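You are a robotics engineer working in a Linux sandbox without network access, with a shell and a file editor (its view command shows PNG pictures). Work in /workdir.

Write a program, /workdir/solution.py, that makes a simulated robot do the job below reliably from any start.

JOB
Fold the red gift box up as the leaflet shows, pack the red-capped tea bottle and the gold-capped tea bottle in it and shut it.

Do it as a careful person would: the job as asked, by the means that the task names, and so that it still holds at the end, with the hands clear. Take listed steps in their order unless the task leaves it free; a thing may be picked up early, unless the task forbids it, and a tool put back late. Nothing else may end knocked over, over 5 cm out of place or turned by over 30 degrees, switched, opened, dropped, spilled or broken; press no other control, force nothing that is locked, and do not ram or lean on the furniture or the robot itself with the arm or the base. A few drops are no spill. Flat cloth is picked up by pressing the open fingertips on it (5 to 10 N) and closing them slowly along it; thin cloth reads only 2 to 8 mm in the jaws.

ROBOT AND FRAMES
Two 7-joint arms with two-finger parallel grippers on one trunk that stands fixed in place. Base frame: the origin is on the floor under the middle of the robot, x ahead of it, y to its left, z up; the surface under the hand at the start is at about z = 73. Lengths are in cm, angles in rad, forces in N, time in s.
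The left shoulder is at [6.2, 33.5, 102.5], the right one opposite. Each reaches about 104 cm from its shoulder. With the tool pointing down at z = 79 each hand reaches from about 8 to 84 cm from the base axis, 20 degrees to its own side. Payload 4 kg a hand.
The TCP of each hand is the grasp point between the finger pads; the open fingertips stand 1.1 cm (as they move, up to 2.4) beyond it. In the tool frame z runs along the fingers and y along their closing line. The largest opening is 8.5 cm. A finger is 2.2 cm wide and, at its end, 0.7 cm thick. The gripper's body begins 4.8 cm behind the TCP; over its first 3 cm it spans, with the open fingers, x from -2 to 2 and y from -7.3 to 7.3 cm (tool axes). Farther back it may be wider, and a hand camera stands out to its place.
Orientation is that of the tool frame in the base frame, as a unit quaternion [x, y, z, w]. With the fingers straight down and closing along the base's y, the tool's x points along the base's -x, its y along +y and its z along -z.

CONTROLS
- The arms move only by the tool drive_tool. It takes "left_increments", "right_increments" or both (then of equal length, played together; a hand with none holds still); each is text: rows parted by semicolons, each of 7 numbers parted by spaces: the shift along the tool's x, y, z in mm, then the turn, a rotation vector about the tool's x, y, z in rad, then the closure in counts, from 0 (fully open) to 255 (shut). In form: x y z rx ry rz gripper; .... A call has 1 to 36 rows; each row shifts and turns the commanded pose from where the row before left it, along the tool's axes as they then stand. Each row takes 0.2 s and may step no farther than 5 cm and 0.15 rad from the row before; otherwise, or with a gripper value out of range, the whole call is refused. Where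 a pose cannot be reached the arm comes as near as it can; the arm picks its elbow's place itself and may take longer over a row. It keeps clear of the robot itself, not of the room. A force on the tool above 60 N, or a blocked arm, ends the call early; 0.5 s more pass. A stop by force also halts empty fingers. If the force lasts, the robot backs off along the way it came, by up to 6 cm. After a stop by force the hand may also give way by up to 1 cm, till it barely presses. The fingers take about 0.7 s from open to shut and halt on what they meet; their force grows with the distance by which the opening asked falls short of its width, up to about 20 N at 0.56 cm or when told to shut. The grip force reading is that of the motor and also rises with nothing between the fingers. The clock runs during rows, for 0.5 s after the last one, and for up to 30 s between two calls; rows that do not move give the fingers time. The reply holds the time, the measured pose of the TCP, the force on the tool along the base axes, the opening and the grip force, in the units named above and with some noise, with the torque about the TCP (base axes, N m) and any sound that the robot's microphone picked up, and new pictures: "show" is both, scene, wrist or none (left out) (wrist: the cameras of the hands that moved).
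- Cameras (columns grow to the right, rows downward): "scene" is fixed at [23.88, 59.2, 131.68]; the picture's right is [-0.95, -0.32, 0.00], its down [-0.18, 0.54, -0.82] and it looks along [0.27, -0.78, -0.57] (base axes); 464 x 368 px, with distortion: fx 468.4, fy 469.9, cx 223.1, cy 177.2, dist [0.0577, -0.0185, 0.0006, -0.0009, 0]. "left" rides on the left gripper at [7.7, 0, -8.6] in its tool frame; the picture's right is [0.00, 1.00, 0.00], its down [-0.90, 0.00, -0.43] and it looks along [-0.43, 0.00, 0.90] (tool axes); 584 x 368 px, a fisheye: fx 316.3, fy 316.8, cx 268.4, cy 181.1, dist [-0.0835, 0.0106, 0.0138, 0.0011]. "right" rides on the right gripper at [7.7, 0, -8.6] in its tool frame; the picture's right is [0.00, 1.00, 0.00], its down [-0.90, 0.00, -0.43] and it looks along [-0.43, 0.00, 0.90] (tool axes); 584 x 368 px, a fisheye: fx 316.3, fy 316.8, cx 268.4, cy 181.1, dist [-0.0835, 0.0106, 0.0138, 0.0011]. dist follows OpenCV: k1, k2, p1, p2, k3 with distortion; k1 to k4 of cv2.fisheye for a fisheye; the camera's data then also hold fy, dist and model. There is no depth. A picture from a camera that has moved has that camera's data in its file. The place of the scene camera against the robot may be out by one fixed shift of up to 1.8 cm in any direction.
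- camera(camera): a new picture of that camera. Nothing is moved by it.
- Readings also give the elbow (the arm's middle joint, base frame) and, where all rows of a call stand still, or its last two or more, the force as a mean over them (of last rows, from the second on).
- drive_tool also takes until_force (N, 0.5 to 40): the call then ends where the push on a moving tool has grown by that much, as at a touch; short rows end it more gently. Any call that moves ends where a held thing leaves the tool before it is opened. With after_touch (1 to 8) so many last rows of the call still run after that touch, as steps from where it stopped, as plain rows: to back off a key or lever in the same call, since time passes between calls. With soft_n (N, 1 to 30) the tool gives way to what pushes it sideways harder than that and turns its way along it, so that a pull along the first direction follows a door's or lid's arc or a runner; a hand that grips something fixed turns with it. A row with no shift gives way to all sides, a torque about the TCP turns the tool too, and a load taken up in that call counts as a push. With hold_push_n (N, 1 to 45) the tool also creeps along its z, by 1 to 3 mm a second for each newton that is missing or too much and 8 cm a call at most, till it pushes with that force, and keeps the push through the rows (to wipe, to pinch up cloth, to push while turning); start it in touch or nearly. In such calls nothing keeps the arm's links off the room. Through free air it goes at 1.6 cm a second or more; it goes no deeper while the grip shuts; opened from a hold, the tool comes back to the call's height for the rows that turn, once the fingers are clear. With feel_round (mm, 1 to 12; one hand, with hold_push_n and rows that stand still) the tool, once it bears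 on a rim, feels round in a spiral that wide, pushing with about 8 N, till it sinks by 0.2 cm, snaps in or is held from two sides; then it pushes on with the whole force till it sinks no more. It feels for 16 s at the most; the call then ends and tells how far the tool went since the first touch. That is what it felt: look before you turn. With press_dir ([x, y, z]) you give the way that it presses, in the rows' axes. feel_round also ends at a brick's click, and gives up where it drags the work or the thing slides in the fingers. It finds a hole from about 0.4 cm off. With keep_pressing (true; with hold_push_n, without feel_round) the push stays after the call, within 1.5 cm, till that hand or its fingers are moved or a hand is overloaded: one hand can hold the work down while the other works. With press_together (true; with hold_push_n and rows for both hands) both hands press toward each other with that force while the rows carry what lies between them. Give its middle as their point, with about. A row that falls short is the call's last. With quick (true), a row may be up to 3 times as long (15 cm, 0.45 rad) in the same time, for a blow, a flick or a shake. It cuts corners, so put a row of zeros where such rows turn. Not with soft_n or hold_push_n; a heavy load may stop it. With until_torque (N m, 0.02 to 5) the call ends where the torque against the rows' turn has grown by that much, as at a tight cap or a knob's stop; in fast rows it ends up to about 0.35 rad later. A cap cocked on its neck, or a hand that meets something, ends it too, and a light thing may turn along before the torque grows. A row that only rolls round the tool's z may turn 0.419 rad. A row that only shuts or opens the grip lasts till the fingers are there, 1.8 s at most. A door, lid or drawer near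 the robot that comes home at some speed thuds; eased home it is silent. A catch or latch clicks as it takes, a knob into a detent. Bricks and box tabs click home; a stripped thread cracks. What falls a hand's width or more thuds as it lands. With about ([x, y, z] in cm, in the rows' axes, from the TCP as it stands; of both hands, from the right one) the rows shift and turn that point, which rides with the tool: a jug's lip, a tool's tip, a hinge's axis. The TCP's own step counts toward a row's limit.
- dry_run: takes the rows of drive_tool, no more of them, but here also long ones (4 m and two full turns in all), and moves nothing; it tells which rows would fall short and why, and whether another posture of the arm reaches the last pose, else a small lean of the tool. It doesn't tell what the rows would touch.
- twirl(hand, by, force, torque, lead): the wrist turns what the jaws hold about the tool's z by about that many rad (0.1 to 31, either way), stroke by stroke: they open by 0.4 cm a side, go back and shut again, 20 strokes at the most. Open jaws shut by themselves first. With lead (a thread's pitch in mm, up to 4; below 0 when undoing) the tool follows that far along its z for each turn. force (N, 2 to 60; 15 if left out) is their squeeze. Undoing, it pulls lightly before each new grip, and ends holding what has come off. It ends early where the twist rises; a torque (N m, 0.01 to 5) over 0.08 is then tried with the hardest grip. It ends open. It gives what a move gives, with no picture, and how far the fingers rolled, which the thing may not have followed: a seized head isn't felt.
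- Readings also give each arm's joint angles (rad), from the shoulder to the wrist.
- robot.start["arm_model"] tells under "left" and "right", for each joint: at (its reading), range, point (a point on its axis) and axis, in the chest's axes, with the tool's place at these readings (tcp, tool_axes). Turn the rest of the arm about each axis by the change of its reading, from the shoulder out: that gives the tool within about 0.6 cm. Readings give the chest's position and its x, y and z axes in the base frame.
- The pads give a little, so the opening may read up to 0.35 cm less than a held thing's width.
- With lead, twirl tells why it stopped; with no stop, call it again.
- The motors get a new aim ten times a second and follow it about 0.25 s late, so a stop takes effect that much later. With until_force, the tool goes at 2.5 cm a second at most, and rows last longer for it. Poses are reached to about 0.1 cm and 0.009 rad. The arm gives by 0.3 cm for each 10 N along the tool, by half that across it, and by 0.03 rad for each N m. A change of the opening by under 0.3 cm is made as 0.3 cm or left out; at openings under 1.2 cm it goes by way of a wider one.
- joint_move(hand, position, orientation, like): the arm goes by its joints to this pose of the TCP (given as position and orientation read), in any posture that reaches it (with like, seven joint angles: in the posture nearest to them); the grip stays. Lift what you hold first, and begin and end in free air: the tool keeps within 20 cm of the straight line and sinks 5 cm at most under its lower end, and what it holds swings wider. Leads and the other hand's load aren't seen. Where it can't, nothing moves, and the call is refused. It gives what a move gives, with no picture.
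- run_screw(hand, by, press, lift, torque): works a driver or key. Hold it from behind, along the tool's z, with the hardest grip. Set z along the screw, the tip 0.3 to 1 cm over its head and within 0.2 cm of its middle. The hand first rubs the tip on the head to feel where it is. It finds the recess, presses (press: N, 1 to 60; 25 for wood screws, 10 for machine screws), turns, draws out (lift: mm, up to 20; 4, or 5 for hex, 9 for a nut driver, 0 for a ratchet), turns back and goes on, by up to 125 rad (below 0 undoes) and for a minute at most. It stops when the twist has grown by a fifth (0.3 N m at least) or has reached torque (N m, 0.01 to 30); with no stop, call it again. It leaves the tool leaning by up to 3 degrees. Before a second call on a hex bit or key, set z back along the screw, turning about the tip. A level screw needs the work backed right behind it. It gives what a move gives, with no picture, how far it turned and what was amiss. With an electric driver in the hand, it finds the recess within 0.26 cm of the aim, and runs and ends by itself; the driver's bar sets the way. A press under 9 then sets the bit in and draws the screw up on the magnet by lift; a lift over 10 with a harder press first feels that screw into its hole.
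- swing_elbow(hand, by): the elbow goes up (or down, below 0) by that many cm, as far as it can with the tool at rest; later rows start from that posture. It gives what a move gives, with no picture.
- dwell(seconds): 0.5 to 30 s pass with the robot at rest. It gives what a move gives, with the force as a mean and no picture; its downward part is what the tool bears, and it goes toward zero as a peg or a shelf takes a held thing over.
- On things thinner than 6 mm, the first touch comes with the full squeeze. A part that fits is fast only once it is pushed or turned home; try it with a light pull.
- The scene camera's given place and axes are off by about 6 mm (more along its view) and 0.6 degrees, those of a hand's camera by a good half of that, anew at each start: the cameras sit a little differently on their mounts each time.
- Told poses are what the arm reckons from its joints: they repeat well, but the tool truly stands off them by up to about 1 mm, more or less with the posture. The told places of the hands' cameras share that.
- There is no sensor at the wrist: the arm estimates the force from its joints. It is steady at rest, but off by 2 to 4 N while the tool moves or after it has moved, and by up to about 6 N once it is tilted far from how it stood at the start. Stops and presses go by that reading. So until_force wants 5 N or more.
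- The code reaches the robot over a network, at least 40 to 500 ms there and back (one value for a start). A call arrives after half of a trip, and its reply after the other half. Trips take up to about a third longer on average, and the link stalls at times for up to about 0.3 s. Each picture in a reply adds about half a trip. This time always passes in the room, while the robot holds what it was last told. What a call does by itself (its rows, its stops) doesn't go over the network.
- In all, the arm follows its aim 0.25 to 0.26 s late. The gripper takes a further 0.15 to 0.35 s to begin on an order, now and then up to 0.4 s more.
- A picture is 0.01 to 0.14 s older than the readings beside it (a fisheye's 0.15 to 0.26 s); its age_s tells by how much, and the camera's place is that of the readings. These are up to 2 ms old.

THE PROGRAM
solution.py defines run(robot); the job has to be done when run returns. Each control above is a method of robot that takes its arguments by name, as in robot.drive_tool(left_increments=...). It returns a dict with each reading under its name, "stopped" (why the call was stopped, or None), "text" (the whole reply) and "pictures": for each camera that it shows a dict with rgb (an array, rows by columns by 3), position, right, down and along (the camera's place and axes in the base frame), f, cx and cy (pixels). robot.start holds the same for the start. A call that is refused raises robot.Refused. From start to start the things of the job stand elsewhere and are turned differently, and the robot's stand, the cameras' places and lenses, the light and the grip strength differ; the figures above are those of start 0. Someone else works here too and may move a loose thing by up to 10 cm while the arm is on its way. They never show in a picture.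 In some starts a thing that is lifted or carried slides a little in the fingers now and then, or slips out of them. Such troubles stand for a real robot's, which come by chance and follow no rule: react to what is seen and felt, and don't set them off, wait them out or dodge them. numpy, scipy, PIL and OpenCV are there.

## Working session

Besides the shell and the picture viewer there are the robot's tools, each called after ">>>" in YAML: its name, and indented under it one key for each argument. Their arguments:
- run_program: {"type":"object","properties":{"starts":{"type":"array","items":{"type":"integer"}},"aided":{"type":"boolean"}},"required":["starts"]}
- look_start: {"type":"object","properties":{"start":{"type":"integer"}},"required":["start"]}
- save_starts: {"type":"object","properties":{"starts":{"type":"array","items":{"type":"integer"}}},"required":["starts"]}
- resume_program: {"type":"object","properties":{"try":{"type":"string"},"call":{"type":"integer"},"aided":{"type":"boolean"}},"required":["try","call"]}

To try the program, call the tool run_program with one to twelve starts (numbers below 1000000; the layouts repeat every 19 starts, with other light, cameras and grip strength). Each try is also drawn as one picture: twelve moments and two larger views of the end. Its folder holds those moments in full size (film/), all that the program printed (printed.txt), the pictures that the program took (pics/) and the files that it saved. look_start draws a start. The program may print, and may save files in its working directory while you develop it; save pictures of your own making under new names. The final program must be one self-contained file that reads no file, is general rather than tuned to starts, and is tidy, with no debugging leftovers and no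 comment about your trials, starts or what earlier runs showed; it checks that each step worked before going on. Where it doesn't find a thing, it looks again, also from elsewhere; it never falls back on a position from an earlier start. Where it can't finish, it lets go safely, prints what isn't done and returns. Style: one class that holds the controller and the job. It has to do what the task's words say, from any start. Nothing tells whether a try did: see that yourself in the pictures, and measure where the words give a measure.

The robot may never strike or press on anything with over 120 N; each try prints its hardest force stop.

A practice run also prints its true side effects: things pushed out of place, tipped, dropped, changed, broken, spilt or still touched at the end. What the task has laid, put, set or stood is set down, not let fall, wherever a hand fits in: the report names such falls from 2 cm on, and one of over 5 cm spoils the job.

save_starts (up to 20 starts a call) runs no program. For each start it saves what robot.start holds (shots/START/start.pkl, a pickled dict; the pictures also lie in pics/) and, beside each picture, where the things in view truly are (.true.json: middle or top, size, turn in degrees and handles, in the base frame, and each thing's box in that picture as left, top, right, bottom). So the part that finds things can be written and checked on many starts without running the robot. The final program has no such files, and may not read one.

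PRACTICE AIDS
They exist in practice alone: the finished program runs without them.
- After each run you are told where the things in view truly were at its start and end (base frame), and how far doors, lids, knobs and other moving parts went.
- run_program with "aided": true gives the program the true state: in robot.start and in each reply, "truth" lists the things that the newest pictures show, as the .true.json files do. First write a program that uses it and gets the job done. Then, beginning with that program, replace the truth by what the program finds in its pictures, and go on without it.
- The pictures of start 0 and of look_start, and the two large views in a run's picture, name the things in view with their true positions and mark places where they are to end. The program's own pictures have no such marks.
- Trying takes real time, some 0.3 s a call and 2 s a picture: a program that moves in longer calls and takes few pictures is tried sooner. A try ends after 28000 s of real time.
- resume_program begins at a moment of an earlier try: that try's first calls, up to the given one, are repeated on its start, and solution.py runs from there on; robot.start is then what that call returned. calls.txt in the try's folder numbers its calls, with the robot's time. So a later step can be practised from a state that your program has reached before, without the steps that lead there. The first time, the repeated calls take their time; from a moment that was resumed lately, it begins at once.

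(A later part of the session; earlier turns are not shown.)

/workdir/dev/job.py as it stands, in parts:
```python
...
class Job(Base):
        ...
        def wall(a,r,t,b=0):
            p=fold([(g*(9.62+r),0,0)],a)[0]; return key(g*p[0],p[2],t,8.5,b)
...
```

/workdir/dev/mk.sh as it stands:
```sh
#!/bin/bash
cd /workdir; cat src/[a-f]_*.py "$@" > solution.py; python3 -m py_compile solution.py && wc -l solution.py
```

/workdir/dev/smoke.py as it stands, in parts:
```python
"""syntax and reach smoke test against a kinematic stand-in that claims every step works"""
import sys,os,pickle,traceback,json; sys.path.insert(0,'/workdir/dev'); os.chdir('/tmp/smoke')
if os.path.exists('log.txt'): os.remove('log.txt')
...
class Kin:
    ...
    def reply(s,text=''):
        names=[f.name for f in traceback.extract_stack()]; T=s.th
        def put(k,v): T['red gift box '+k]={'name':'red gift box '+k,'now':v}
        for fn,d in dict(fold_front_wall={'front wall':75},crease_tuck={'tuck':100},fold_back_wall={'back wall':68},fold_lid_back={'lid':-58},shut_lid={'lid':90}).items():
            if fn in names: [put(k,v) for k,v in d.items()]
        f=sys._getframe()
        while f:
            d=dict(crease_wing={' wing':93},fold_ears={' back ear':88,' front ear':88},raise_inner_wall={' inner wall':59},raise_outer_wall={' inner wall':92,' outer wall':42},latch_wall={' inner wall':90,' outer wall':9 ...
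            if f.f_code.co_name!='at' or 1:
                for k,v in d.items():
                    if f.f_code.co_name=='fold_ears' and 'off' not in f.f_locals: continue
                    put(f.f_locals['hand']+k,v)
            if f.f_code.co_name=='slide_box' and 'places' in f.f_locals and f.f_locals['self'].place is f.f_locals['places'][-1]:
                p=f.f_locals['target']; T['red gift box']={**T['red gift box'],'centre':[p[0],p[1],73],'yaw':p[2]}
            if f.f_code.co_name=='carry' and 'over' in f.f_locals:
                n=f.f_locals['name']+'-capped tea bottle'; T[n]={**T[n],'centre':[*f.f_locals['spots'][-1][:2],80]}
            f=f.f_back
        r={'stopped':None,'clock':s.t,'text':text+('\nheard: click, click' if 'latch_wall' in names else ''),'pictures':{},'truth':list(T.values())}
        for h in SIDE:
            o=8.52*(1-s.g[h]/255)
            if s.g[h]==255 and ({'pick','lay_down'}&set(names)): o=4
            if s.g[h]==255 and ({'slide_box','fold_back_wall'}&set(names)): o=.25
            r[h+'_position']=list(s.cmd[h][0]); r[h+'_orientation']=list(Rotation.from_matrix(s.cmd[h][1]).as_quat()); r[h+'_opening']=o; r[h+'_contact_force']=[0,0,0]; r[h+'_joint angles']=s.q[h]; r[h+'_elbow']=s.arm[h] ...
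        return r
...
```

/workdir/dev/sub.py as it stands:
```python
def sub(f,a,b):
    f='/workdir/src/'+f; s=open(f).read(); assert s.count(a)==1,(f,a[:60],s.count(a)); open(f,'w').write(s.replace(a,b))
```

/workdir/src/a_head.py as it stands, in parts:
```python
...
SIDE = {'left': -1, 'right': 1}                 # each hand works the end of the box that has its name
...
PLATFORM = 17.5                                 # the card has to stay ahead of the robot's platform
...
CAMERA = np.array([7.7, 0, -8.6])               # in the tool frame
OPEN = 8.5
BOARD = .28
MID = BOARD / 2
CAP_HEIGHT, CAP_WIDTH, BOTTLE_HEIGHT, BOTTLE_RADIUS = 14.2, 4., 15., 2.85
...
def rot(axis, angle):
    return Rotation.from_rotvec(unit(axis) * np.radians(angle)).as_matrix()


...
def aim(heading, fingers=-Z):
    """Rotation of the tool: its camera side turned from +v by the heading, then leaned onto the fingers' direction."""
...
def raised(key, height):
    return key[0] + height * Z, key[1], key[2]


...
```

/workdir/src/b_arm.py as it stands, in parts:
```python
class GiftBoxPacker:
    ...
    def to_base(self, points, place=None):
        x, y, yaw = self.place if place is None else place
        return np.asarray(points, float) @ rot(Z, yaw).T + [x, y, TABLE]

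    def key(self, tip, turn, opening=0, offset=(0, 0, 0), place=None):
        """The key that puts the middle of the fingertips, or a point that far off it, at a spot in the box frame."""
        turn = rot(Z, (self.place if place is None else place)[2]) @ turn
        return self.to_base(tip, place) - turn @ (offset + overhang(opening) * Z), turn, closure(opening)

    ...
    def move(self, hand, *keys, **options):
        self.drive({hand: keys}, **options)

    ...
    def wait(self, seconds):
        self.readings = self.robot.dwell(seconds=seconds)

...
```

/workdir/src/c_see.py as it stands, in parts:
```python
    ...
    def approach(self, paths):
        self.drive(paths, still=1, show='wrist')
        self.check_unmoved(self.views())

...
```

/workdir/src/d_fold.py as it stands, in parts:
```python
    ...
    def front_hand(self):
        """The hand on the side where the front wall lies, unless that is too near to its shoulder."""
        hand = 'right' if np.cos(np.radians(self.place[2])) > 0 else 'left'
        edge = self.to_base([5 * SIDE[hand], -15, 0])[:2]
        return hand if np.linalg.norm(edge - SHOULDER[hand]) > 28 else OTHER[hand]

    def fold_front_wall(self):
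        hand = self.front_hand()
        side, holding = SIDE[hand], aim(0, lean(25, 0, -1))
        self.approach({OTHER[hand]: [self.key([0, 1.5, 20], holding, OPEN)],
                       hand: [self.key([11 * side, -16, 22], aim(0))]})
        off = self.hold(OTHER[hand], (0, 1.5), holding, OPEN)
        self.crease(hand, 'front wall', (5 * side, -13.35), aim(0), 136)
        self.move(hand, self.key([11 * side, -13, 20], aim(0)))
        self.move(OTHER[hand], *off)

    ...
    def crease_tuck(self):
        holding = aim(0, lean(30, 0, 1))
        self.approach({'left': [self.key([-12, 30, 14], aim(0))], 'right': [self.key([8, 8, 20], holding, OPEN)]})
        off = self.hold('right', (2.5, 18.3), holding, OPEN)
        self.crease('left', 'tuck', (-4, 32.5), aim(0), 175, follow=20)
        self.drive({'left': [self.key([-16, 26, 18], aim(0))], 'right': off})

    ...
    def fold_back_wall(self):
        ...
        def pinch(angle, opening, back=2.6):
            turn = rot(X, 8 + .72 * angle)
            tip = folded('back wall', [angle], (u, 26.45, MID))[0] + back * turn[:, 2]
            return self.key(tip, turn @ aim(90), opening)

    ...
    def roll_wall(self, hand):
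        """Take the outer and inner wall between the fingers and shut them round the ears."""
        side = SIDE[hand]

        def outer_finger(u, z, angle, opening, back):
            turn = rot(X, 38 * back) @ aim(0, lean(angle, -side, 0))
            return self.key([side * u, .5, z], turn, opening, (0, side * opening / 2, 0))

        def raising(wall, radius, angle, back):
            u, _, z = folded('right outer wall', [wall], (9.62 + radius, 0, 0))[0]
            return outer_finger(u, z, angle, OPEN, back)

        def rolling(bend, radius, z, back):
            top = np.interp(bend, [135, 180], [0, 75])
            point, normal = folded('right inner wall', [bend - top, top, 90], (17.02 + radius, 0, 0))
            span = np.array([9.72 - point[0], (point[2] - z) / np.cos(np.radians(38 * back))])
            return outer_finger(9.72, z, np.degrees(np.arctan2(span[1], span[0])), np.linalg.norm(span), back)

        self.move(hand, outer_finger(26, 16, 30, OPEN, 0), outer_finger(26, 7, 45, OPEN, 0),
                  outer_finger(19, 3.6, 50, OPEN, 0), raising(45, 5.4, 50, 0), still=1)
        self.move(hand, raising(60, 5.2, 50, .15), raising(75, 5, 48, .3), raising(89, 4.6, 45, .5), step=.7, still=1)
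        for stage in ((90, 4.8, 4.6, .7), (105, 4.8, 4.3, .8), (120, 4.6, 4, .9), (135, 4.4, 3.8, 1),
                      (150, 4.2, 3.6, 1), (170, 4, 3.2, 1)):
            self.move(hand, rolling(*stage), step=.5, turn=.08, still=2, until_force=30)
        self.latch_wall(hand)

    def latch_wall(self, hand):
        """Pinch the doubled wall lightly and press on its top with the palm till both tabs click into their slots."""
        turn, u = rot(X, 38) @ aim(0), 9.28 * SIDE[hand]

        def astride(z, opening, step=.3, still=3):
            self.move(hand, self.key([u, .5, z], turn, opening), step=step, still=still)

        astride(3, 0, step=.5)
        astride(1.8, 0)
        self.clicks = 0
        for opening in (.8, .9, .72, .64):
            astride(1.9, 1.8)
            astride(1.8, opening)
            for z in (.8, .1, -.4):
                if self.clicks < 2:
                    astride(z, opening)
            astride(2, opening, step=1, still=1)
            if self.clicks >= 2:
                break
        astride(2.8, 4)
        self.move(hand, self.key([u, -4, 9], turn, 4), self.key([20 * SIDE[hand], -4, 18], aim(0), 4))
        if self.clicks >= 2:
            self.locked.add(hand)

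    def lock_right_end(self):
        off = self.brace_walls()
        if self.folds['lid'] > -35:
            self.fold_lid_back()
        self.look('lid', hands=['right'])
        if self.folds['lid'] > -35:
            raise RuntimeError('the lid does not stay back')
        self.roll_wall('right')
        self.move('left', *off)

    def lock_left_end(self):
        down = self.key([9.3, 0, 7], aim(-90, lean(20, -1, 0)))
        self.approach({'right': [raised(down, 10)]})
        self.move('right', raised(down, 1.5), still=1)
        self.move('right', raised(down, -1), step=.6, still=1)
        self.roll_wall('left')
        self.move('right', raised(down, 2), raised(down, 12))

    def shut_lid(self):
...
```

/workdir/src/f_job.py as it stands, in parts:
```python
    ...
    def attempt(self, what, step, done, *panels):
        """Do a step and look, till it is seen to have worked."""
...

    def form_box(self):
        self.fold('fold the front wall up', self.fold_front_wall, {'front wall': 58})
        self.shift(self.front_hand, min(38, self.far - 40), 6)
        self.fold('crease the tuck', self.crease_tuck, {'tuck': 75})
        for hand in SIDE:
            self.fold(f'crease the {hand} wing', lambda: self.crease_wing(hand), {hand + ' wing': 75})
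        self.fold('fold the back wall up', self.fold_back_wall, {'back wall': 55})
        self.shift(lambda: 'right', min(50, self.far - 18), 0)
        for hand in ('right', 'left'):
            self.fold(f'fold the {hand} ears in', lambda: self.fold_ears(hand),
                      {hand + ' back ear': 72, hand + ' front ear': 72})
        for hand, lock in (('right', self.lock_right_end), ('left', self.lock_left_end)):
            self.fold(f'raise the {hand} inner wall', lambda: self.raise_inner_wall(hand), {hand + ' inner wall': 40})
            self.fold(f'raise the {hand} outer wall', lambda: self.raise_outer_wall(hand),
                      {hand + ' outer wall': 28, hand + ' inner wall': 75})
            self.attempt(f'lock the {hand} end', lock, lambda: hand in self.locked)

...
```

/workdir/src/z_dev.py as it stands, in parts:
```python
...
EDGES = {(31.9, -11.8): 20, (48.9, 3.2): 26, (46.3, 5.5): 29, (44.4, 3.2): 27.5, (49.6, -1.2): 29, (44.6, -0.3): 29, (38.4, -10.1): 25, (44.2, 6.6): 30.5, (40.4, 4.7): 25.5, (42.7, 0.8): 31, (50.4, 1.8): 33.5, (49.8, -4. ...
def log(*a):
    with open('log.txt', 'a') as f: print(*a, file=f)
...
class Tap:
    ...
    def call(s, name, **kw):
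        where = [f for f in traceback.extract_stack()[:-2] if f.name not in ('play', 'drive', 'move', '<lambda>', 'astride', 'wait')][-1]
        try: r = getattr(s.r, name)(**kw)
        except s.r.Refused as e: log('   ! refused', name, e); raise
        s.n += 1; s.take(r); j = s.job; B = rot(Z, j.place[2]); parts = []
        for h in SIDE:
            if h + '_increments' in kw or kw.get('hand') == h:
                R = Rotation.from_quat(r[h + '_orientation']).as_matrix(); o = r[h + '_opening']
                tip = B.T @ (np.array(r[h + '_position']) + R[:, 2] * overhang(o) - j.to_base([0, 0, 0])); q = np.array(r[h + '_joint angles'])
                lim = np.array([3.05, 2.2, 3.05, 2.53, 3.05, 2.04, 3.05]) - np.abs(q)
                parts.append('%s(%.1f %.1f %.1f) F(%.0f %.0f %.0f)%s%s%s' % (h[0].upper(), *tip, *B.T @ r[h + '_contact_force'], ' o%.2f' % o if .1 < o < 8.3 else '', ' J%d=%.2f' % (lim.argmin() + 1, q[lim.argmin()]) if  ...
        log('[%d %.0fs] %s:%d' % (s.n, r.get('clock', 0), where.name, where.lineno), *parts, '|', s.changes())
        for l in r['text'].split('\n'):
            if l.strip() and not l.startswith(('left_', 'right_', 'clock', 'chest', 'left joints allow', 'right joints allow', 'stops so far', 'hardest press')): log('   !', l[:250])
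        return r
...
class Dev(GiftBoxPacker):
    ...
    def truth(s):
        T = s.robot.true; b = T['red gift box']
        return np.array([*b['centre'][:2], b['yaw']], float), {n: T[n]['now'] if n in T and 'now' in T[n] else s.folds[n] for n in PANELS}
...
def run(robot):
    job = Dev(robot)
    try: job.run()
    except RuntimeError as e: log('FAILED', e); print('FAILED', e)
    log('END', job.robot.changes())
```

```bash
cd /workdir; cat > /tmp/e.py <<'E'
import sys; sys.path.insert(0,'/workdir/dev')
from sub import sub
sub('d_fold.py','''    def fold_front_wall(self):
        hand = self.front_hand()
''','''    def clearance(self):
        """Room for a finger between the edge of the front wall and the robot's platform."""
        return self.to_base([5 * SIDE[self.front_hand()], -15.8, 0])[0] - PLATFORM - .5

    def drag_blank(self):
        """Press lightly on the blank and drag it ahead, away from the platform."""
        hand, down = self.front_hand(), self.key([0, -3, BOARD], aim(0), 7)
        ahead = (down[0] + (1 - self.clearance()) * X, *down[1:])
        self.approach({hand: [raised(down, 16)]})
        self.move(hand, raised(down, 1.5), still=1)
        self.move(hand, raised(down, -.5), raised(down, -.5), raised(ahead, -.5), step=.5, still=2)
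        self.move(hand, raised(ahead, 2), raised(ahead, 16))

    def fold_front_wall(self):
        hand = self.front_hand()
''')
sub('d_fold.py',"aim(0), 175, follow=20)","aim(0), TUCK_TOP, follow=20)")
sub('d_fold.py',"turn = rot(X, 8 + .72 * angle)","turn = rot(X, np.interp(angle, [0, 60], [self.folds['tuck'] - 92, 45]))")
sub('d_fold.py','''            self.move(hand, rolling(*stage), step=.5, turn=.08, still=2, until_force=30)
        self.latch_wall(hand)

    def latch_wall(self, hand):
        """Pinch the doubled wall lightly and press on its top with the palm till both tabs click into their slots."""
        turn, u = rot(X, 38) @ aim(0), 9.28 * SIDE[hand]

        def astride(z, opening, step=.3, still=3):
            self.move(hand, self.key([u, .5, z], turn, opening), step=step, still=still)

        astride(3, 0, step=.5)
        astride(1.8, 0)
        self.clicks = 0
        for opening in (.8, .9, .72, .64):
            astride(1.9, 1.8)
            astride(1.8, opening)
            for z in (.8, .1, -.4):
                if self.clicks < 2:
                    astride(z, opening)
            astride(2, opening, step=1, still=1)
            if self.clicks >= 2:
                break
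        astride(2.8, 4)
        self.move(hand, self.key([u, -4, 9], turn, 4), self.key([20 * SIDE[hand], -4, 18], aim(0), 4))
        if self.clicks >= 2:
            self.locked.add(hand)
''','''            self.move(hand, rolling(*stage), step=.5, turn=.08, still=2, until_force=30)
        self.astride(hand, 3, 0, step=.5)
        self.astride(hand, 2.2, 0)

    def astride(self, hand, z, opening, v=.5, step=.3, still=3):
        """Move with one finger on either side of the doubled end wall."""
        self.move(hand, self.key([9.28 * SIDE[hand], v, z], rot(X, 38) @ aim(0), opening), step=step, still=still)

    def latch_wall(self, hand):
        """Pinch the doubled wall lightly and press on its top with the palm till both tabs click into their slots."""
        self.clicks = 0
        for opening in (.8, .9, .72, .8):
            self.astride(hand, 2, 1.8)
            self.astride(hand, 1.9, opening)
            for z in (1, .4, -.1, -.5):
                self.astride(hand, z, opening)
                if self.clicks >= 2:
                    break
            self.wait(3)
            self.astride(hand, 2, opening, step=1, still=1)
            if self.clicks >= 2:
                self.locked.add(hand)
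                break
        self.astride(hand, 2.8, 4)
        self.astride(hand, 9, 4, v=-4, step=4, still=0)
        self.move(hand, self.key([20 * SIDE[hand], -4, 18], aim(0), 4))
''')
sub('d_fold.py','''        self.roll_wall('right')
        self.move('left', *off)
''','''        self.roll_wall('right')
        self.move('left', off[0], step=1.5)
        self.latch_wall('right')
        self.move('left', off[1])
''')
sub('d_fold.py','''        self.roll_wall('left')
''','''        self.roll_wall('left')
        self.latch_wall('left')
''')
sub('f_job.py','''    def form_box(self):
''','''    def form_box(self):
        self.attempt('draw the blank clear of the platform', self.drag_blank, lambda: self.clearance() > 0)
''')
sub('f_job.py',"{'tuck': 75}","{'tuck': 50}")
sub('a_head.py',"OPEN = 8.5\n","OPEN = 8.5\nTUCK_TOP = 125\n")
sub('z_dev.py',"""    job = Dev(robot)
""","""    job = Dev(robot)
    global TUCK_TOP
    b = job.truth()[0] if 'red gift box' in job.robot.true else np.zeros(3)
    TUCK_TOP = (112, 128, 144)[list(EDGES).index(min(EDGES, key=lambda p: np.linalg.norm(p - b[:2]))) % 3]; log('TUCK_TOP', TUCK_TOP)
""")
sub('z_dev.py',"'astride', 'wait'","'astride', 'wait'")
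E
python3 /tmp/e.py; dev/mk.sh src/z_dev.py; python3 - <<'E'
import re
s=open('/workdir/dev/smoke.py').read()
s=s.replace("            if f.f_code.co_name=='carry'","            if f.f_code.co_name=='drag_blank' and 'ahead' in f.f_locals: T['red gift box']={**T['red gift box'],'centre':list(f.f_locals['ahead'][0]-f.f_locals['down'][0]+[*f.f_locals['self'].place[:2],73])} if f.f_lineno>f.f_code.co_firstlineno+5 else T['red gift box']\n            if f.f_code.co_name=='carry'")
open('/workdir/dev/smoke.py','w').write(s)
E
mkdir -p /tmp/smoke; time python3 dev/smoke.py 0 1 && grep -n "FAIL\|END\|short\|TUCK" /tmp/smoke/log.txt | cut -c1-200
```

```text
900 solution.py
2:TUCK_TOP 112
386:END 
388:TUCK_TOP 128
765:END 
real	0m9.377s
user	0m9.339s
sys	0m0.127s
```

>>> run_program:
  starts: [0,1,2,3,4,5,6,7,8,9,10,11]
  aided: true

```text
start 0: the program ran to its end; ended at 387 s after 142 calls; force stops 0; side effects: none; picture: runs/055_start0/film.png
truly, at the start (base frame, cm): red gift box middle [31.9, -11.8, 73.1], turned -88.0 degrees; red-capped tea bottle middle [47.5, 17.4, 80.3], turned -165.0 degrees; red gift box inside top [32.3, -11.8, 73.3], turned -88.0 degrees; gold-capped tea bottle middle [58.3, -36.6, 80.3], turned 162.0 degrees; gold bottle cap middle [58.3, -36.6, 87.2], turned 162.0 degrees; red bottle cap middle [47.5, 17.4, 87.2], turned -165.0 degrees; red gift box left back ear middle [41.4, 0.9, 73.1], turned to 0.0 degrees (shut 90.0, open 0.0); red gift box right lid wing middle [52.4, -22.1, 73.1], turned to 0.0 degrees (shut 90.0, open 0.0); red gift box right back ear middle [42.3, -23.8, 73.1], turned to 0.0 degrees (shut 90.0, open 0.0); red gift box left lid wing middle [51.6, -0.1, 73.1], turned to 0.0 degrees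 (shut 90.0, open 0.0); red gift box right inner wall middle [32.7, -32.1, 73.1], turned to 0.0 degrees (shut 90.0, open 0.0); red gift box left inner wall middle [31.1, 8.5, 73.1], turned to 0.0 degrees (shut 90.0, open 0.0); red gift box left wall top middle [31.3, 4.9, 73.1], turned to 0.0 degrees (shut 90.0, open 0.0); red gift box left outer wall middle [31.4, 1.2, 73.1], turned to 0.0 degrees (shut 90.0, open 0.0); red gift box right wall top middle [32.5, -28.5, 73.1], turned to 0.0 degrees (shut 90.0, open 0.0); red gift box right outer wall middle [32.4, -24.8, 73.1], turned to 0.0 degrees (shut 90.0, open 0.0)
truly, at the end (base frame, cm): red gift box middle [28.9, 5.7, 73.2], turned -89.0 degrees; red-capped tea bottle middle [63.1, 45.0, 80.3], turned -165.0 degrees; red gift box inside top [29.3, 5.7, 73.3], turned -89.0 degrees; gold-capped tea bottle middle [63.0, -45.1, 80.3], turned 162.0 degrees; red gift box left front ear middle [21.2, 17.8, 76.3], turned to 0.0 degrees (shut 90.0, open 0.0); red gift box right front ear middle [21.7, -6.8, 76.3], turned to 0.0 degrees (shut 90.0, open 0.0); red gift box left inner wall middle [28.5, 26.0, 73.2], turned to -0.0 degrees (shut 90.0, open 0.0); red gift box left wall top middle [28.5, 22.3, 73.2], turned to -0.0 degrees (shut 90.0, open 0.0); red gift box left outer wall middle [28.6, 18.7, 73.2], turned to 0.1 degrees (shut 90.0, open 0.0); red gift box right inner wall middle [29.3, -14.6, 73.2], turned to -0.0 degrees (shut 90.0, open 0.0); red gift box right wall top middle [29.2, -11.0, 73.2], turned to -0.0 degrees (shut 90.0, open 0.0); red gift box right outer wall middle [29.1, -7.3, 73.2], turned to 0.0 degrees (shut 90.0, open 0.0); red gift box front wall middle [21.4, 5.5, 76.4], turned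 to 77.1 degrees (shut 90.0, open 0.0); red gift box right back ear middle [39.0, -6.5, 73.2], turned to 0.1 degrees (shut 90.0, open 0.0); red gift box left back ear middle [38.6, 18.2, 73.2], turned to 0.1 degrees (shut 90.0, open 0.0); red gift box right lid wing middle [49.1, -2.3, 75.7], turned to 94.2 degrees (shut 90.0, open 0.0)
truly, parts that move: red gift box left back ear turns from 90 (shut) to 0 (open) degrees: 0 at the start, 0 to 0.1 on the way, 0.1 at the end; red gift box right lid wing turns from 90 (shut) to 0 (open) degrees: 0 at the start, 0 to 159.4 on the way, 94.2 at the end; red gift box right back ear turns from 90 (shut) to 0 (open) degrees: 0 at the start, 0 to 0.1 on the way, 0.1 at the end; red gift box left lid wing turns from 90 (shut) to 0 (open) degrees: 0 at the start, 0 to 158.7 on the way, 93.6 at the end; red gift box right inner wall turns from 90 (shut) to 0 (open) degrees: 0 at the start, 0 to 0 on the way, -0 at the end; red gift box left inner wall turns from 90 (shut) to 0 (open) degrees: 0 at the start, 0 to 0 on the way, -0 at the end; red gift box left wall top turns from 90 (shut) to 0 (open) degrees: 0 at the start, 0 to 0 on the way, -0 at the end; red gift box left outer wall turns from 90 (shut) to 0 (open) degrees: 0 at the start, 0 to 0.1 on the way, 0.1 at the end
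While trying to fold the back wall up: a pose was out of reach.
While trying to fold the back wall up: a pose was out of reach.
While trying to fold the back wall up: a pose was out of reach.
While trying to fold the back wall up: a pose was out of reach.
FAILED could not fold the back wall up

start 1: the program ran to its end; ended at 389 s after 135 calls; force stops 0; side effects: none; picture: runs/055_start1/film.png
truly, at the start (base frame, cm): red gift box middle [48.9, 3.2, 73.1], turned -178.0 degrees; red-capped tea bottle middle [57.6, 35.8, 80.3], turned 145.0 degrees; red gift box inside top [48.9, 2.8, 73.3], turned -178.0 degrees; gold-capped tea bottle middle [52.3, -40.4, 80.3], turned 162.0 degrees; red bottle cap middle [57.6, 35.8, 87.2], turned 145.0 degrees; gold bottle cap middle [52.3, -40.4, 87.2], turned 162.0 degrees; red gift box tuck flap middle [49.9, -26.3, 73.1], turned to -0.0 degrees (shut 90.0, open 0.0); red gift box lid middle [49.6, -16.7, 73.1], turned to 0.0 degrees (shut 90.0, open 0.0); red gift box right lid wing middle [38.6, -17.2, 73.1], turned to 0.0 degrees (shut 90.0, open 0.0); red gift box front wall middle [48.6, 13.2, 73.1], turned to 0.0 degrees (shut 90.0, open 0.0); red gift box left lid wing middle [60.6, -16.5, 73.1], turned to 0.0 degrees (shut 90.0, open 0.0); red gift box back wall middle [49.2, -6.9, 73.1], turned to -0.0 degrees (shut 90.0, open 0.0); red gift box right front ear middle [36.3, 12.7, 73.1], turned to -0.0 degrees (shut 90.0, open 0.0); red gift box left front ear middle [60.9, 13.5, 73.1], turned to -0.0 degrees (shut 90.0, open 0.0); red gift box right back ear middle [36.9, -7.1, 73.1], turned to 0.0 degrees (shut 90.0, open 0.0); red gift box left back ear middle [61.5, -6.3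, 73.1], turned to 0.0 degrees (shut 90.0, open 0.0)
truly, at the end (base frame, cm): red gift box middle [34.9, 5.4, 73.2], turned -88.0 degrees; red-capped tea bottle middle [62.9, 45.1, 80.3], turned 146.0 degrees; red gift box inside top [35.2, 5.4, 73.3], turned -88.0 degrees; gold-capped tea bottle middle [63.1, -45.0, 80.3], turned 162.0 degrees; red gift box left front ear middle [27.0, 17.4, 76.3], turned to -1.3 degrees (shut 90.0, open 0.0); red gift box right front ear middle [27.9, -7.2, 76.3], turned to -1.3 degrees (shut 90.0, open 0.0); red gift box left inner wall middle [34.1, 25.7, 73.2], turned to -0.0 degrees (shut 90.0, open 0.0); red gift box left wall top middle [34.2, 22.1, 73.2], turned to 0.0 degrees (shut 90.0, open 0.0); red gift box left outer wall middle [34.3, 18.4, 73.2], turned to 0.2 degrees (shut 90.0, open 0.0); red gift box right inner wall middle [35.7, -14.9, 73.2], turned to -0.0 degrees (shut 90.0, open 0.0); red gift box right wall top middle [35.5, -11.2, 73.2], turned to -0.0 degrees (shut 90.0, open 0.0); red gift box right outer wall middle [35.4, -7.6, 73.2], turned to 0.0 degrees (shut 90.0, open 0.0); red gift box front wall middle [27.5, 5.1, 76.4], turned to 78.8 degrees (shut 90.0, open 0.0); red gift box right back ear middle [45.3, -6.5, 73.2], turned to 0.1 degrees (shut 90.0, open 0.0); red gift box left back ear middle [44.3, 18.1, 73.2], turned to 0.2 degrees (shut 90.0, open 0.0); red gift box right lid wing middle [55.2, -2.1, 75.7], turned to 94.4 degrees (shut 90.0, open 0.0)
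truly, parts that move: red gift box tuck flap turns from 90 (shut) to 0 (open) degrees: -0 at the start, -0 to 125.4 on the way, 73 at the end; red gift box lid turns from 90 (shut) to 0 (open) degrees: 0 at the start, 0 to 0.1 on the way, 0 at the end; red gift box right lid wing turns from 90 (shut) to 0 (open) degrees: 0 at the start, 0 to 159.2 on the way, 94.4 at the end; red gift box front wall turns from 90 (shut) to 0 (open) degrees: 0 at the start, 0 to 135.1 on the way, 78.8 at the end; red gift box left lid wing turns from 90 (shut) to 0 (open) degrees: 0 at the start, 0 to 159.4 on the way, 94.5 at the end; red gift box back wall turns from 90 (shut) to 0 (open) degrees: -0 at the start, -0 to 0.1 on the way, -0 at the end; red gift box right front ear turns from 90 (shut) to 0 (open) degrees: -0 at the start, -1.4 to -0 on the way, -1.3 at the end; red gift box left front ear turns from 90 (shut) to 0 (open) degrees: -0 at the start, -1.4 to -0 on the way, -1.3 at the end
While trying to fold the back wall up: a pose was out of reach.
While trying to fold the back wall up: a pose was out of reach.
While trying to fold the back wall up: a pose was out of reach.
While trying to fold the back wall up: a pose was out of reach.
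FAILED could not fold the back wall up

start 2: the program ran to its end; ended at 1144 s after 469 calls; force stops 0; side effects: none; picture: runs/055_start2/film.png
truly, at the start (base frame, cm): red gift box middle [46.3, 5.5, 73.1], turned -88.0 degrees; red-capped tea bottle middle [64.8, 30.3, 80.3], turned 122.0 degrees; red gift box inside top [46.7, 5.5, 73.3], turned -88.0 degrees; gold-capped tea bottle middle [43.6, -25.8, 80.3], turned -37.0 degrees; gold bottle cap middle [43.6, -25.8, 87.2], turned -37.0 degrees; red tasting sign middle [42.0, 67.0, 77.4], turned -90.0 degrees; tap button middle [36.5, 68.7, 74.8], turned -90.0 degrees; tap collar middle [36.8, 75.0, 74.5], turned -90.0 degrees; drying board middle [39.0, 75.5, 74.2], turned -90.0 degrees; ice tube middle [51.0, 66.5, 76.3], turned -90.0 degrees; tap plunger middle [36.8, 86.5, 76.7], turned -90.0 degrees; red gift box right inner wall middle [46.9, -14.9, 73.1], turned to 0.0 degrees (shut 90.0, open 0.0); red gift box right wall top middle [46.8, -11.2, 73.1], turned to 0.0 degrees (shut 90.0, open 0.0); red gift box right outer wall middle [46.6, -7.5, 73.1], turned to 0.0 degrees (shut 90.0, open 0.0); red gift box right back ear middle [56.5, -6.6, 73.1], turned to 0.0 degrees (shut 90.0, open 0.0); ice tube cap middle [59.5, 66.5, 73.8], turned -90.0 degrees
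truly, at the end (base frame, cm): red gift box middle [49.3, -4.2, 73.1], turned -81.0 degrees; red-capped tea bottle middle [63.0, 45.2, 80.3], turned 122.0 degrees; red gift box inside top [49.7, -4.1, 73.3], turned -81.0 degrees; gold-capped tea bottle middle [62.9, -45.0, 80.3], turned -37.0 degrees; red gift box right lid wing middle [60.8, -10.8, 86.0], turned to 92.5 degrees (shut 90.0, open 0.0); red gift box left lid wing middle [58.1, 5.7, 86.0], turned to 93.5 degrees (shut 90.0, open 0.0); red gift box right wall top middle [50.8, -13.4, 79.8], turned to 91.8 degrees (shut 90.0, open 0.0); red gift box tuck flap middle [64.5, -1.7, 90.6], turned to 80.4 degrees (shut 90.0, open 0.0); red gift box left front ear middle [44.1, 5.0, 76.3], turned to 78.7 degrees (shut 90.0, open 0.0); red gift box right outer wall middle [50.9, -13.7, 76.5], turned to 89.6 degrees (shut 90.0, open 0.0); red gift box lid middle [60.9, -2.3, 83.9], turned to -52.1 degrees (shut 90.0, open 0.0); red gift box right inner wall middle [50.8, -13.0, 76.5], turned to 87.5 degrees (shut 90.0, open 0.0); red gift box left back ear middle [51.4, 6.3, 76.3], turned to 76.5 degrees (shut 90.0, open 0.0); gold bottle cap middle [62.9, -45.0, 87.2], turned -37.0 degrees; red gift box left inner wall middle [46.1, 15.9, 73.2], turned to 0.2 degrees (shut 90.0, open 0.0); red gift box left wall top middle [46.7, 12.3, 73.2], turned to 0.2 degrees (shut 90.0, open 0.0)
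truly, parts that move: red gift box right inner wall turns from 90 (shut) to 0 (open) degrees: 0 at the start, 0 to 154.6 on the way, 87.5 at the end; red gift box right wall top turns from 90 (shut) to 0 (open) degrees: 0 at the start, -0.2 to 93.6 on the way, 91.8 at the end; red gift box right outer wall turns from 90 (shut) to 0 (open) degrees: 0 at the start, 0 to 90.6 on the way, 89.6 at the end; red gift box right back ear turns from 90 (shut) to 0 (open) degrees: 0 at the start, -0.5 to 148.4 on the way, 89.6 at the end; red gift box right front ear turns from 90 (shut) to 0 (open) degrees: -0 at the start, -0.2 to 149.1 on the way, 89.6 at the end; red gift box left outer wall turns from 90 (shut) to 0 (open) degrees: 0 at the start, 0 to 1.6 on the way, 0.2 at the end; red gift box left wall top turns from 90 (shut) to 0 (open) degrees: 0 at the start, 0 to 0.2 on the way, 0.2 at the end; red gift box left front ear turns from 90 (shut) to 0 (open) degrees: -0 at the start, -0.2 to 149.8 on the way, 78.7 at the end
While trying to fold the front wall up: a pose was out of reach.
The right hand could not withdraw fully: stopped in row 14 (right hand): the arm was blocked (hand on the other arm); the commanded pose is now the measured one.
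While trying to fold the front wall up: a pose was out of reach.
The left hand could not withdraw fully: stopped in row 20 (left hand): the arm was blocked (hand on the other arm); the commanded pose is now the measured one.
FAILED could not lock the right end

start 3: the program ran to its end; ended at 409 s after 134 calls; force stops 0; side effects: none; picture: runs/055_start3/film.png
truly, at the start (base frame, cm): red gift box middle [44.4, 3.2, 73.1], turned -121.0 degrees; red-capped tea bottle middle [58.1, 43.1, 80.3], turned -9.0 degrees; red gift box inside top [44.8, 2.9, 73.3], turned -121.0 degrees; gold-capped tea bottle middle [65.6, -23.6, 80.3], turned -139.0 degrees; red bottle cap middle [58.1, 43.1, 87.2], turned -9.0 degrees; yellow lane tag middle [50.5, -67.7, 75.7], turned -90.0 degrees; red gift box left inner wall middle [55.0, 20.5, 73.1], turned to 0.0 degrees (shut 90.0, open 0.0); red gift box left wall top middle [53.1, 17.4, 73.1], turned to 0.0 degrees (shut 90.0, open 0.0); red gift box left front ear middle [42.4, 18.8, 73.1], turned to -0.0 degrees (shut 90.0, open 0.0); red gift box left outer wall middle [51.2, 14.3, 73.1], turned to 0.0 degrees (shut 90.0, open 0.0); tag rack middle [50.5, -76.5, 73.9], turned -90.0 degrees; red gift box left back ear middle [59.3, 8.5, 73.1], turned to 0.0 degrees (shut 90.0, open 0.0); red gift box front wall middle [35.9, 8.4, 73.1], turned to 0.0 degrees (shut 90.0, open 0.0); ice tube middle [51.0, 66.5, 76.3], turned -90.0 degrees; red tasting sign middle [42.0, 67.0, 77.4], turned -90.0 degrees; red gift box left lid wing middle [67.3, 2.1, 73.1], turned to 0.0 degrees (shut 90.0, open 0.0)
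truly, at the end (base frame, cm): red gift box middle [36.4, 5.5, 73.2], turned -88.0 degrees; red-capped tea bottle middle [62.9, 45.1, 80.3], turned -9.0 degrees; red gift box inside top [36.8, 5.5, 73.3], turned -88.0 degrees; gold-capped tea bottle middle [63.0, -45.0, 80.3], turned -139.0 degrees; red gift box left front ear middle [28.7, 17.6, 76.3], turned to 0.0 degrees (shut 90.0, open 0.0); red gift box right front ear middle [29.4, -7.0, 76.3], turned to 0.0 degrees (shut 90.0, open 0.0); red gift box left inner wall middle [35.8, 25.8, 73.2], turned to -0.0 degrees (shut 90.0, open 0.0); red gift box left wall top middle [35.9, 22.2, 73.2], turned to -0.0 degrees (shut 90.0, open 0.0); red gift box left outer wall middle [36.0, 18.5, 73.2], turned to 0.3 degrees (shut 90.0, open 0.0); red gift box right inner wall middle [37.0, -14.8, 73.2], turned to -0.0 degrees (shut 90.0, open 0.0); red gift box right wall top middle [36.9, -11.2, 73.2], turned to 0.0 degrees (shut 90.0, open 0.0); red gift box right outer wall middle [36.8, -7.5, 73.2], turned to -0.0 degrees (shut 90.0, open 0.0); red gift box front wall middle [29.0, 5.3, 76.4], turned to 77.6 degrees (shut 90.0, open 0.0); red gift box right back ear middle [46.7, -6.5, 73.2], turned to 0.0 degrees (shut 90.0, open 0.0); red gift box left back ear middle [46.0, 18.1, 73.2], turned to 0.4 degrees (shut 90.0, open 0.0); red gift box right lid wing middle [56.7, -2.3, 75.7], turned to 93.7 degrees (shut 90.0, open 0.0)
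truly, parts that move: red gift box left inner wall turns from 90 (shut) to 0 (open) degrees: 0 at the start, 0 to 0 on the way, -0 at the end; red gift box left wall top turns from 90 (shut) to 0 (open) degrees: 0 at the start, 0 to 0 on the way, -0 at the end; red gift box left front ear turns from 90 (shut) to 0 (open) degrees: -0 at the start, -0 to -0 on the way, 0 at the end; red gift box left outer wall turns from 90 (shut) to 0 (open) degrees: 0 at the start, 0 to 0.4 on the way, 0.3 at the end; red gift box left back ear turns from 90 (shut) to 0 (open) degrees: 0 at the start, 0 to 0.4 on the way, 0.4 at the end; red gift box front wall turns from 90 (shut) to 0 (open) degrees: 0 at the start, 0 to 133.1 on the way, 77.6 at the end; red gift box left lid wing turns from 90 (shut) to 0 (open) degrees: 0 at the start, 0 to 158.4 on the way, 93.5 at the end; red gift box back wall turns from 90 (shut) to 0 (open) degrees: -0 at the start, -0 to 0.1 on the way, -0 at the end
While trying to fold the back wall up: a pose was out of reach.
While trying to fold the back wall up: a pose was out of reach.
While trying to fold the back wall up: a pose was out of reach.
While trying to fold the back wall up: a pose was out of reach.
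FAILED could not fold the back wall up

start 4: the program ran to its end; ended at 353 s after 134 calls; force stops 0; side effects: none; picture: runs/055_start4/film.png
truly, at the start (base frame, cm): red gift box middle [49.6, -1.2, 73.1], turned -45.0 degrees; red-capped tea bottle middle [39.3, 37.4, 80.3], turned 105.0 degrees; red gift box inside top [49.8, -0.9, 73.3], turned -45.0 degrees; gold-capped tea bottle middle [48.9, -31.0, 80.3], turned -44.0 degrees; gold bottle cap middle [48.9, -31.0, 87.2], turned -44.0 degrees; red bottle cap middle [39.3, 37.4, 87.2], turned 105.0 degrees; red gift box left lid wing middle [56.0, 20.8, 73.1], turned to 0.0 degrees (shut 90.0, open 0.0); red gift box left back ear middle [47.9, 14.5, 73.1], turned to 0.0 degrees (shut 90.0, open 0.0); red gift box right front ear middle [51.2, -16.9, 73.1], turned to -0.0 degrees (shut 90.0, open 0.0); red gift box lid middle [63.7, 12.9, 73.1], turned to 0.0 degrees (shut 90.0, open 0.0); red gift box back wall middle [56.7, 5.9, 73.1], turned to -0.0 degrees (shut 90.0, open 0.0); red gift box left outer wall middle [40.4, 8.0, 73.1], turned to 0.0 degrees (shut 90.0, open 0.0); red gift box left wall top middle [37.8, 10.6, 73.1], turned to 0.0 degrees (shut 90.0, open 0.0); red gift box left inner wall middle [35.2, 13.2, 73.1], turned to 0.0 degrees (shut 90.0, open 0.0); red gift box tuck flap middle [70.5, 19.6, 73.1], turned to -0.0 degrees (shut 90.0, open 0.0); red gift box right wall top middle [61.3, -13.0, 73.1], turned to 0.0 degrees (shut 90.0, open 0.0)
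truly, at the end (base frame, cm): red gift box middle [37.9, 5.5, 73.2], turned -88.0 degrees; red-capped tea bottle middle [63.0, 45.0, 80.3], turned 105.0 degrees; red gift box inside top [38.3, 5.5, 73.3], turned -88.0 degrees; gold-capped tea bottle middle [63.0, -45.0, 80.3], turned -44.0 degrees; red gift box left front ear middle [30.0, 17.5, 76.3], turned to 0.0 degrees (shut 90.0, open 0.0); red gift box right front ear middle [30.9, -7.1, 76.3], turned to 0.0 degrees (shut 90.0, open 0.0); red gift box left inner wall middle [37.1, 25.8, 73.2], turned to -0.0 degrees (shut 90.0, open 0.0); red gift box left wall top middle [37.3, 22.1, 73.2], turned to 0.0 degrees (shut 90.0, open 0.0); red gift box left outer wall middle [37.4, 18.4, 73.2], turned to 0.0 degrees (shut 90.0, open 0.0); red gift box right inner wall middle [38.6, -14.9, 73.2], turned to -0.0 degrees (shut 90.0, open 0.0); red gift box right wall top middle [38.5, -11.2, 73.2], turned to -0.0 degrees (shut 90.0, open 0.0); red gift box right outer wall middle [38.4, -7.5, 73.2], turned to 0.2 degrees (shut 90.0, open 0.0); red gift box front wall middle [30.5, 5.2, 76.4], turned to 77.5 degrees (shut 90.0, open 0.0); red gift box right back ear middle [48.3, -6.5, 73.2], turned to 0.3 degrees (shut 90.0, open 0.0); red gift box left back ear middle [47.3, 18.1, 73.2], turned to 0.0 degrees (shut 90.0, open 0.0); red gift box right lid wing middle [58.3, -2.1, 75.7], turned to 93.8 degrees (shut 90.0, open 0.0)
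truly, parts that move: red gift box left lid wing turns from 90 (shut) to 0 (open) degrees: 0 at the start, 0 to 159.6 on the way, 94.5 at the end; red gift box left back ear turns from 90 (shut) to 0 (open) degrees: 0 at the start, 0 to 0 on the way, 0 at the end; red gift box right front ear turns from 90 (shut) to 0 (open) degrees: -0 at the start, -0 to -0 on the way, 0 at the end; red gift box lid turns from 90 (shut) to 0 (open) degrees: 0 at the start, 0 to 0 on the way, 0 at the end; red gift box back wall turns from 90 (shut) to 0 (open) degrees: -0 at the start, -0 to -0 on the way, -0 at the end; red gift box left outer wall turns from 90 (shut) to 0 (open) degrees: 0 at the start, 0 to 0.1 on the way, 0 at the end; red gift box left wall top turns from 90 (shut) to 0 (open) degrees: 0 at the start, 0 to 0 on the way, 0 at the end; red gift box left inner wall turns from 90 (shut) to 0 (open) degrees: 0 at the start, 0 to 0 on the way, -0 at the end
While trying to fold the back wall up: a pose was out of reach.
While trying to fold the back wall up: a pose was out of reach.
While trying to fold the back wall up: a pose was out of reach.
While trying to fold the back wall up: a pose was out of reach.
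FAILED could not fold the back wall up

start 5: the program ran to its end; ended at 984 s after 388 calls; force stops 0; side effects: none; picture: runs/055_start5/film.png
truly, at the start (base frame, cm): red gift box middle [44.6, -0.3, 73.1], turned -62.0 degrees; red-capped tea bottle middle [37.5, 29.9, 80.3], turned -120.0 degrees; red gift box inside top [45.0, -0.1, 73.3], turned -62.0 degrees; gold-capped tea bottle middle [44.8, -33.6, 80.3], turned 114.0 degrees; gold bottle cap middle [44.8, -33.6, 87.2], turned 114.0 degrees; red bottle cap middle [37.5, 29.9, 87.2], turned -120.0 degrees; red gift box right inner wall middle [54.2, -18.2, 73.1], turned to 0.0 degrees (shut 90.0, open 0.0); red gift box right wall top middle [52.5, -15.0, 73.1], turned to 0.0 degrees (shut 90.0, open 0.0); red gift box left back ear middle [47.5, 15.2, 73.1], turned to 0.0 degrees (shut 90.0, open 0.0); red gift box left lid wing middle [57.0, 18.9, 73.1], turned to 0.0 degrees (shut 90.0, open 0.0); red gift box right outer wall middle [50.8, -11.8, 73.1], turned to 0.0 degrees (shut 90.0, open 0.0); red gift box right front ear middle [41.7, -15.9, 73.1], turned to -0.0 degrees (shut 90.0, open 0.0); red gift box back wall middle [53.5, 4.4, 73.1], turned to -0.0 degrees (shut 90.0, open 0.0); red gift box lid middle [62.2, 9.1, 73.1], turned to -0.0 degrees (shut 90.0, open 0.0); red gift box left outer wall middle [38.4, 11.1, 73.1], turned to 0.0 degrees (shut 90.0, open 0.0); red gift box left wall top middle [36.7, 14.4, 73.1], turned to 0.0 degrees (shut 90.0, open 0.0)
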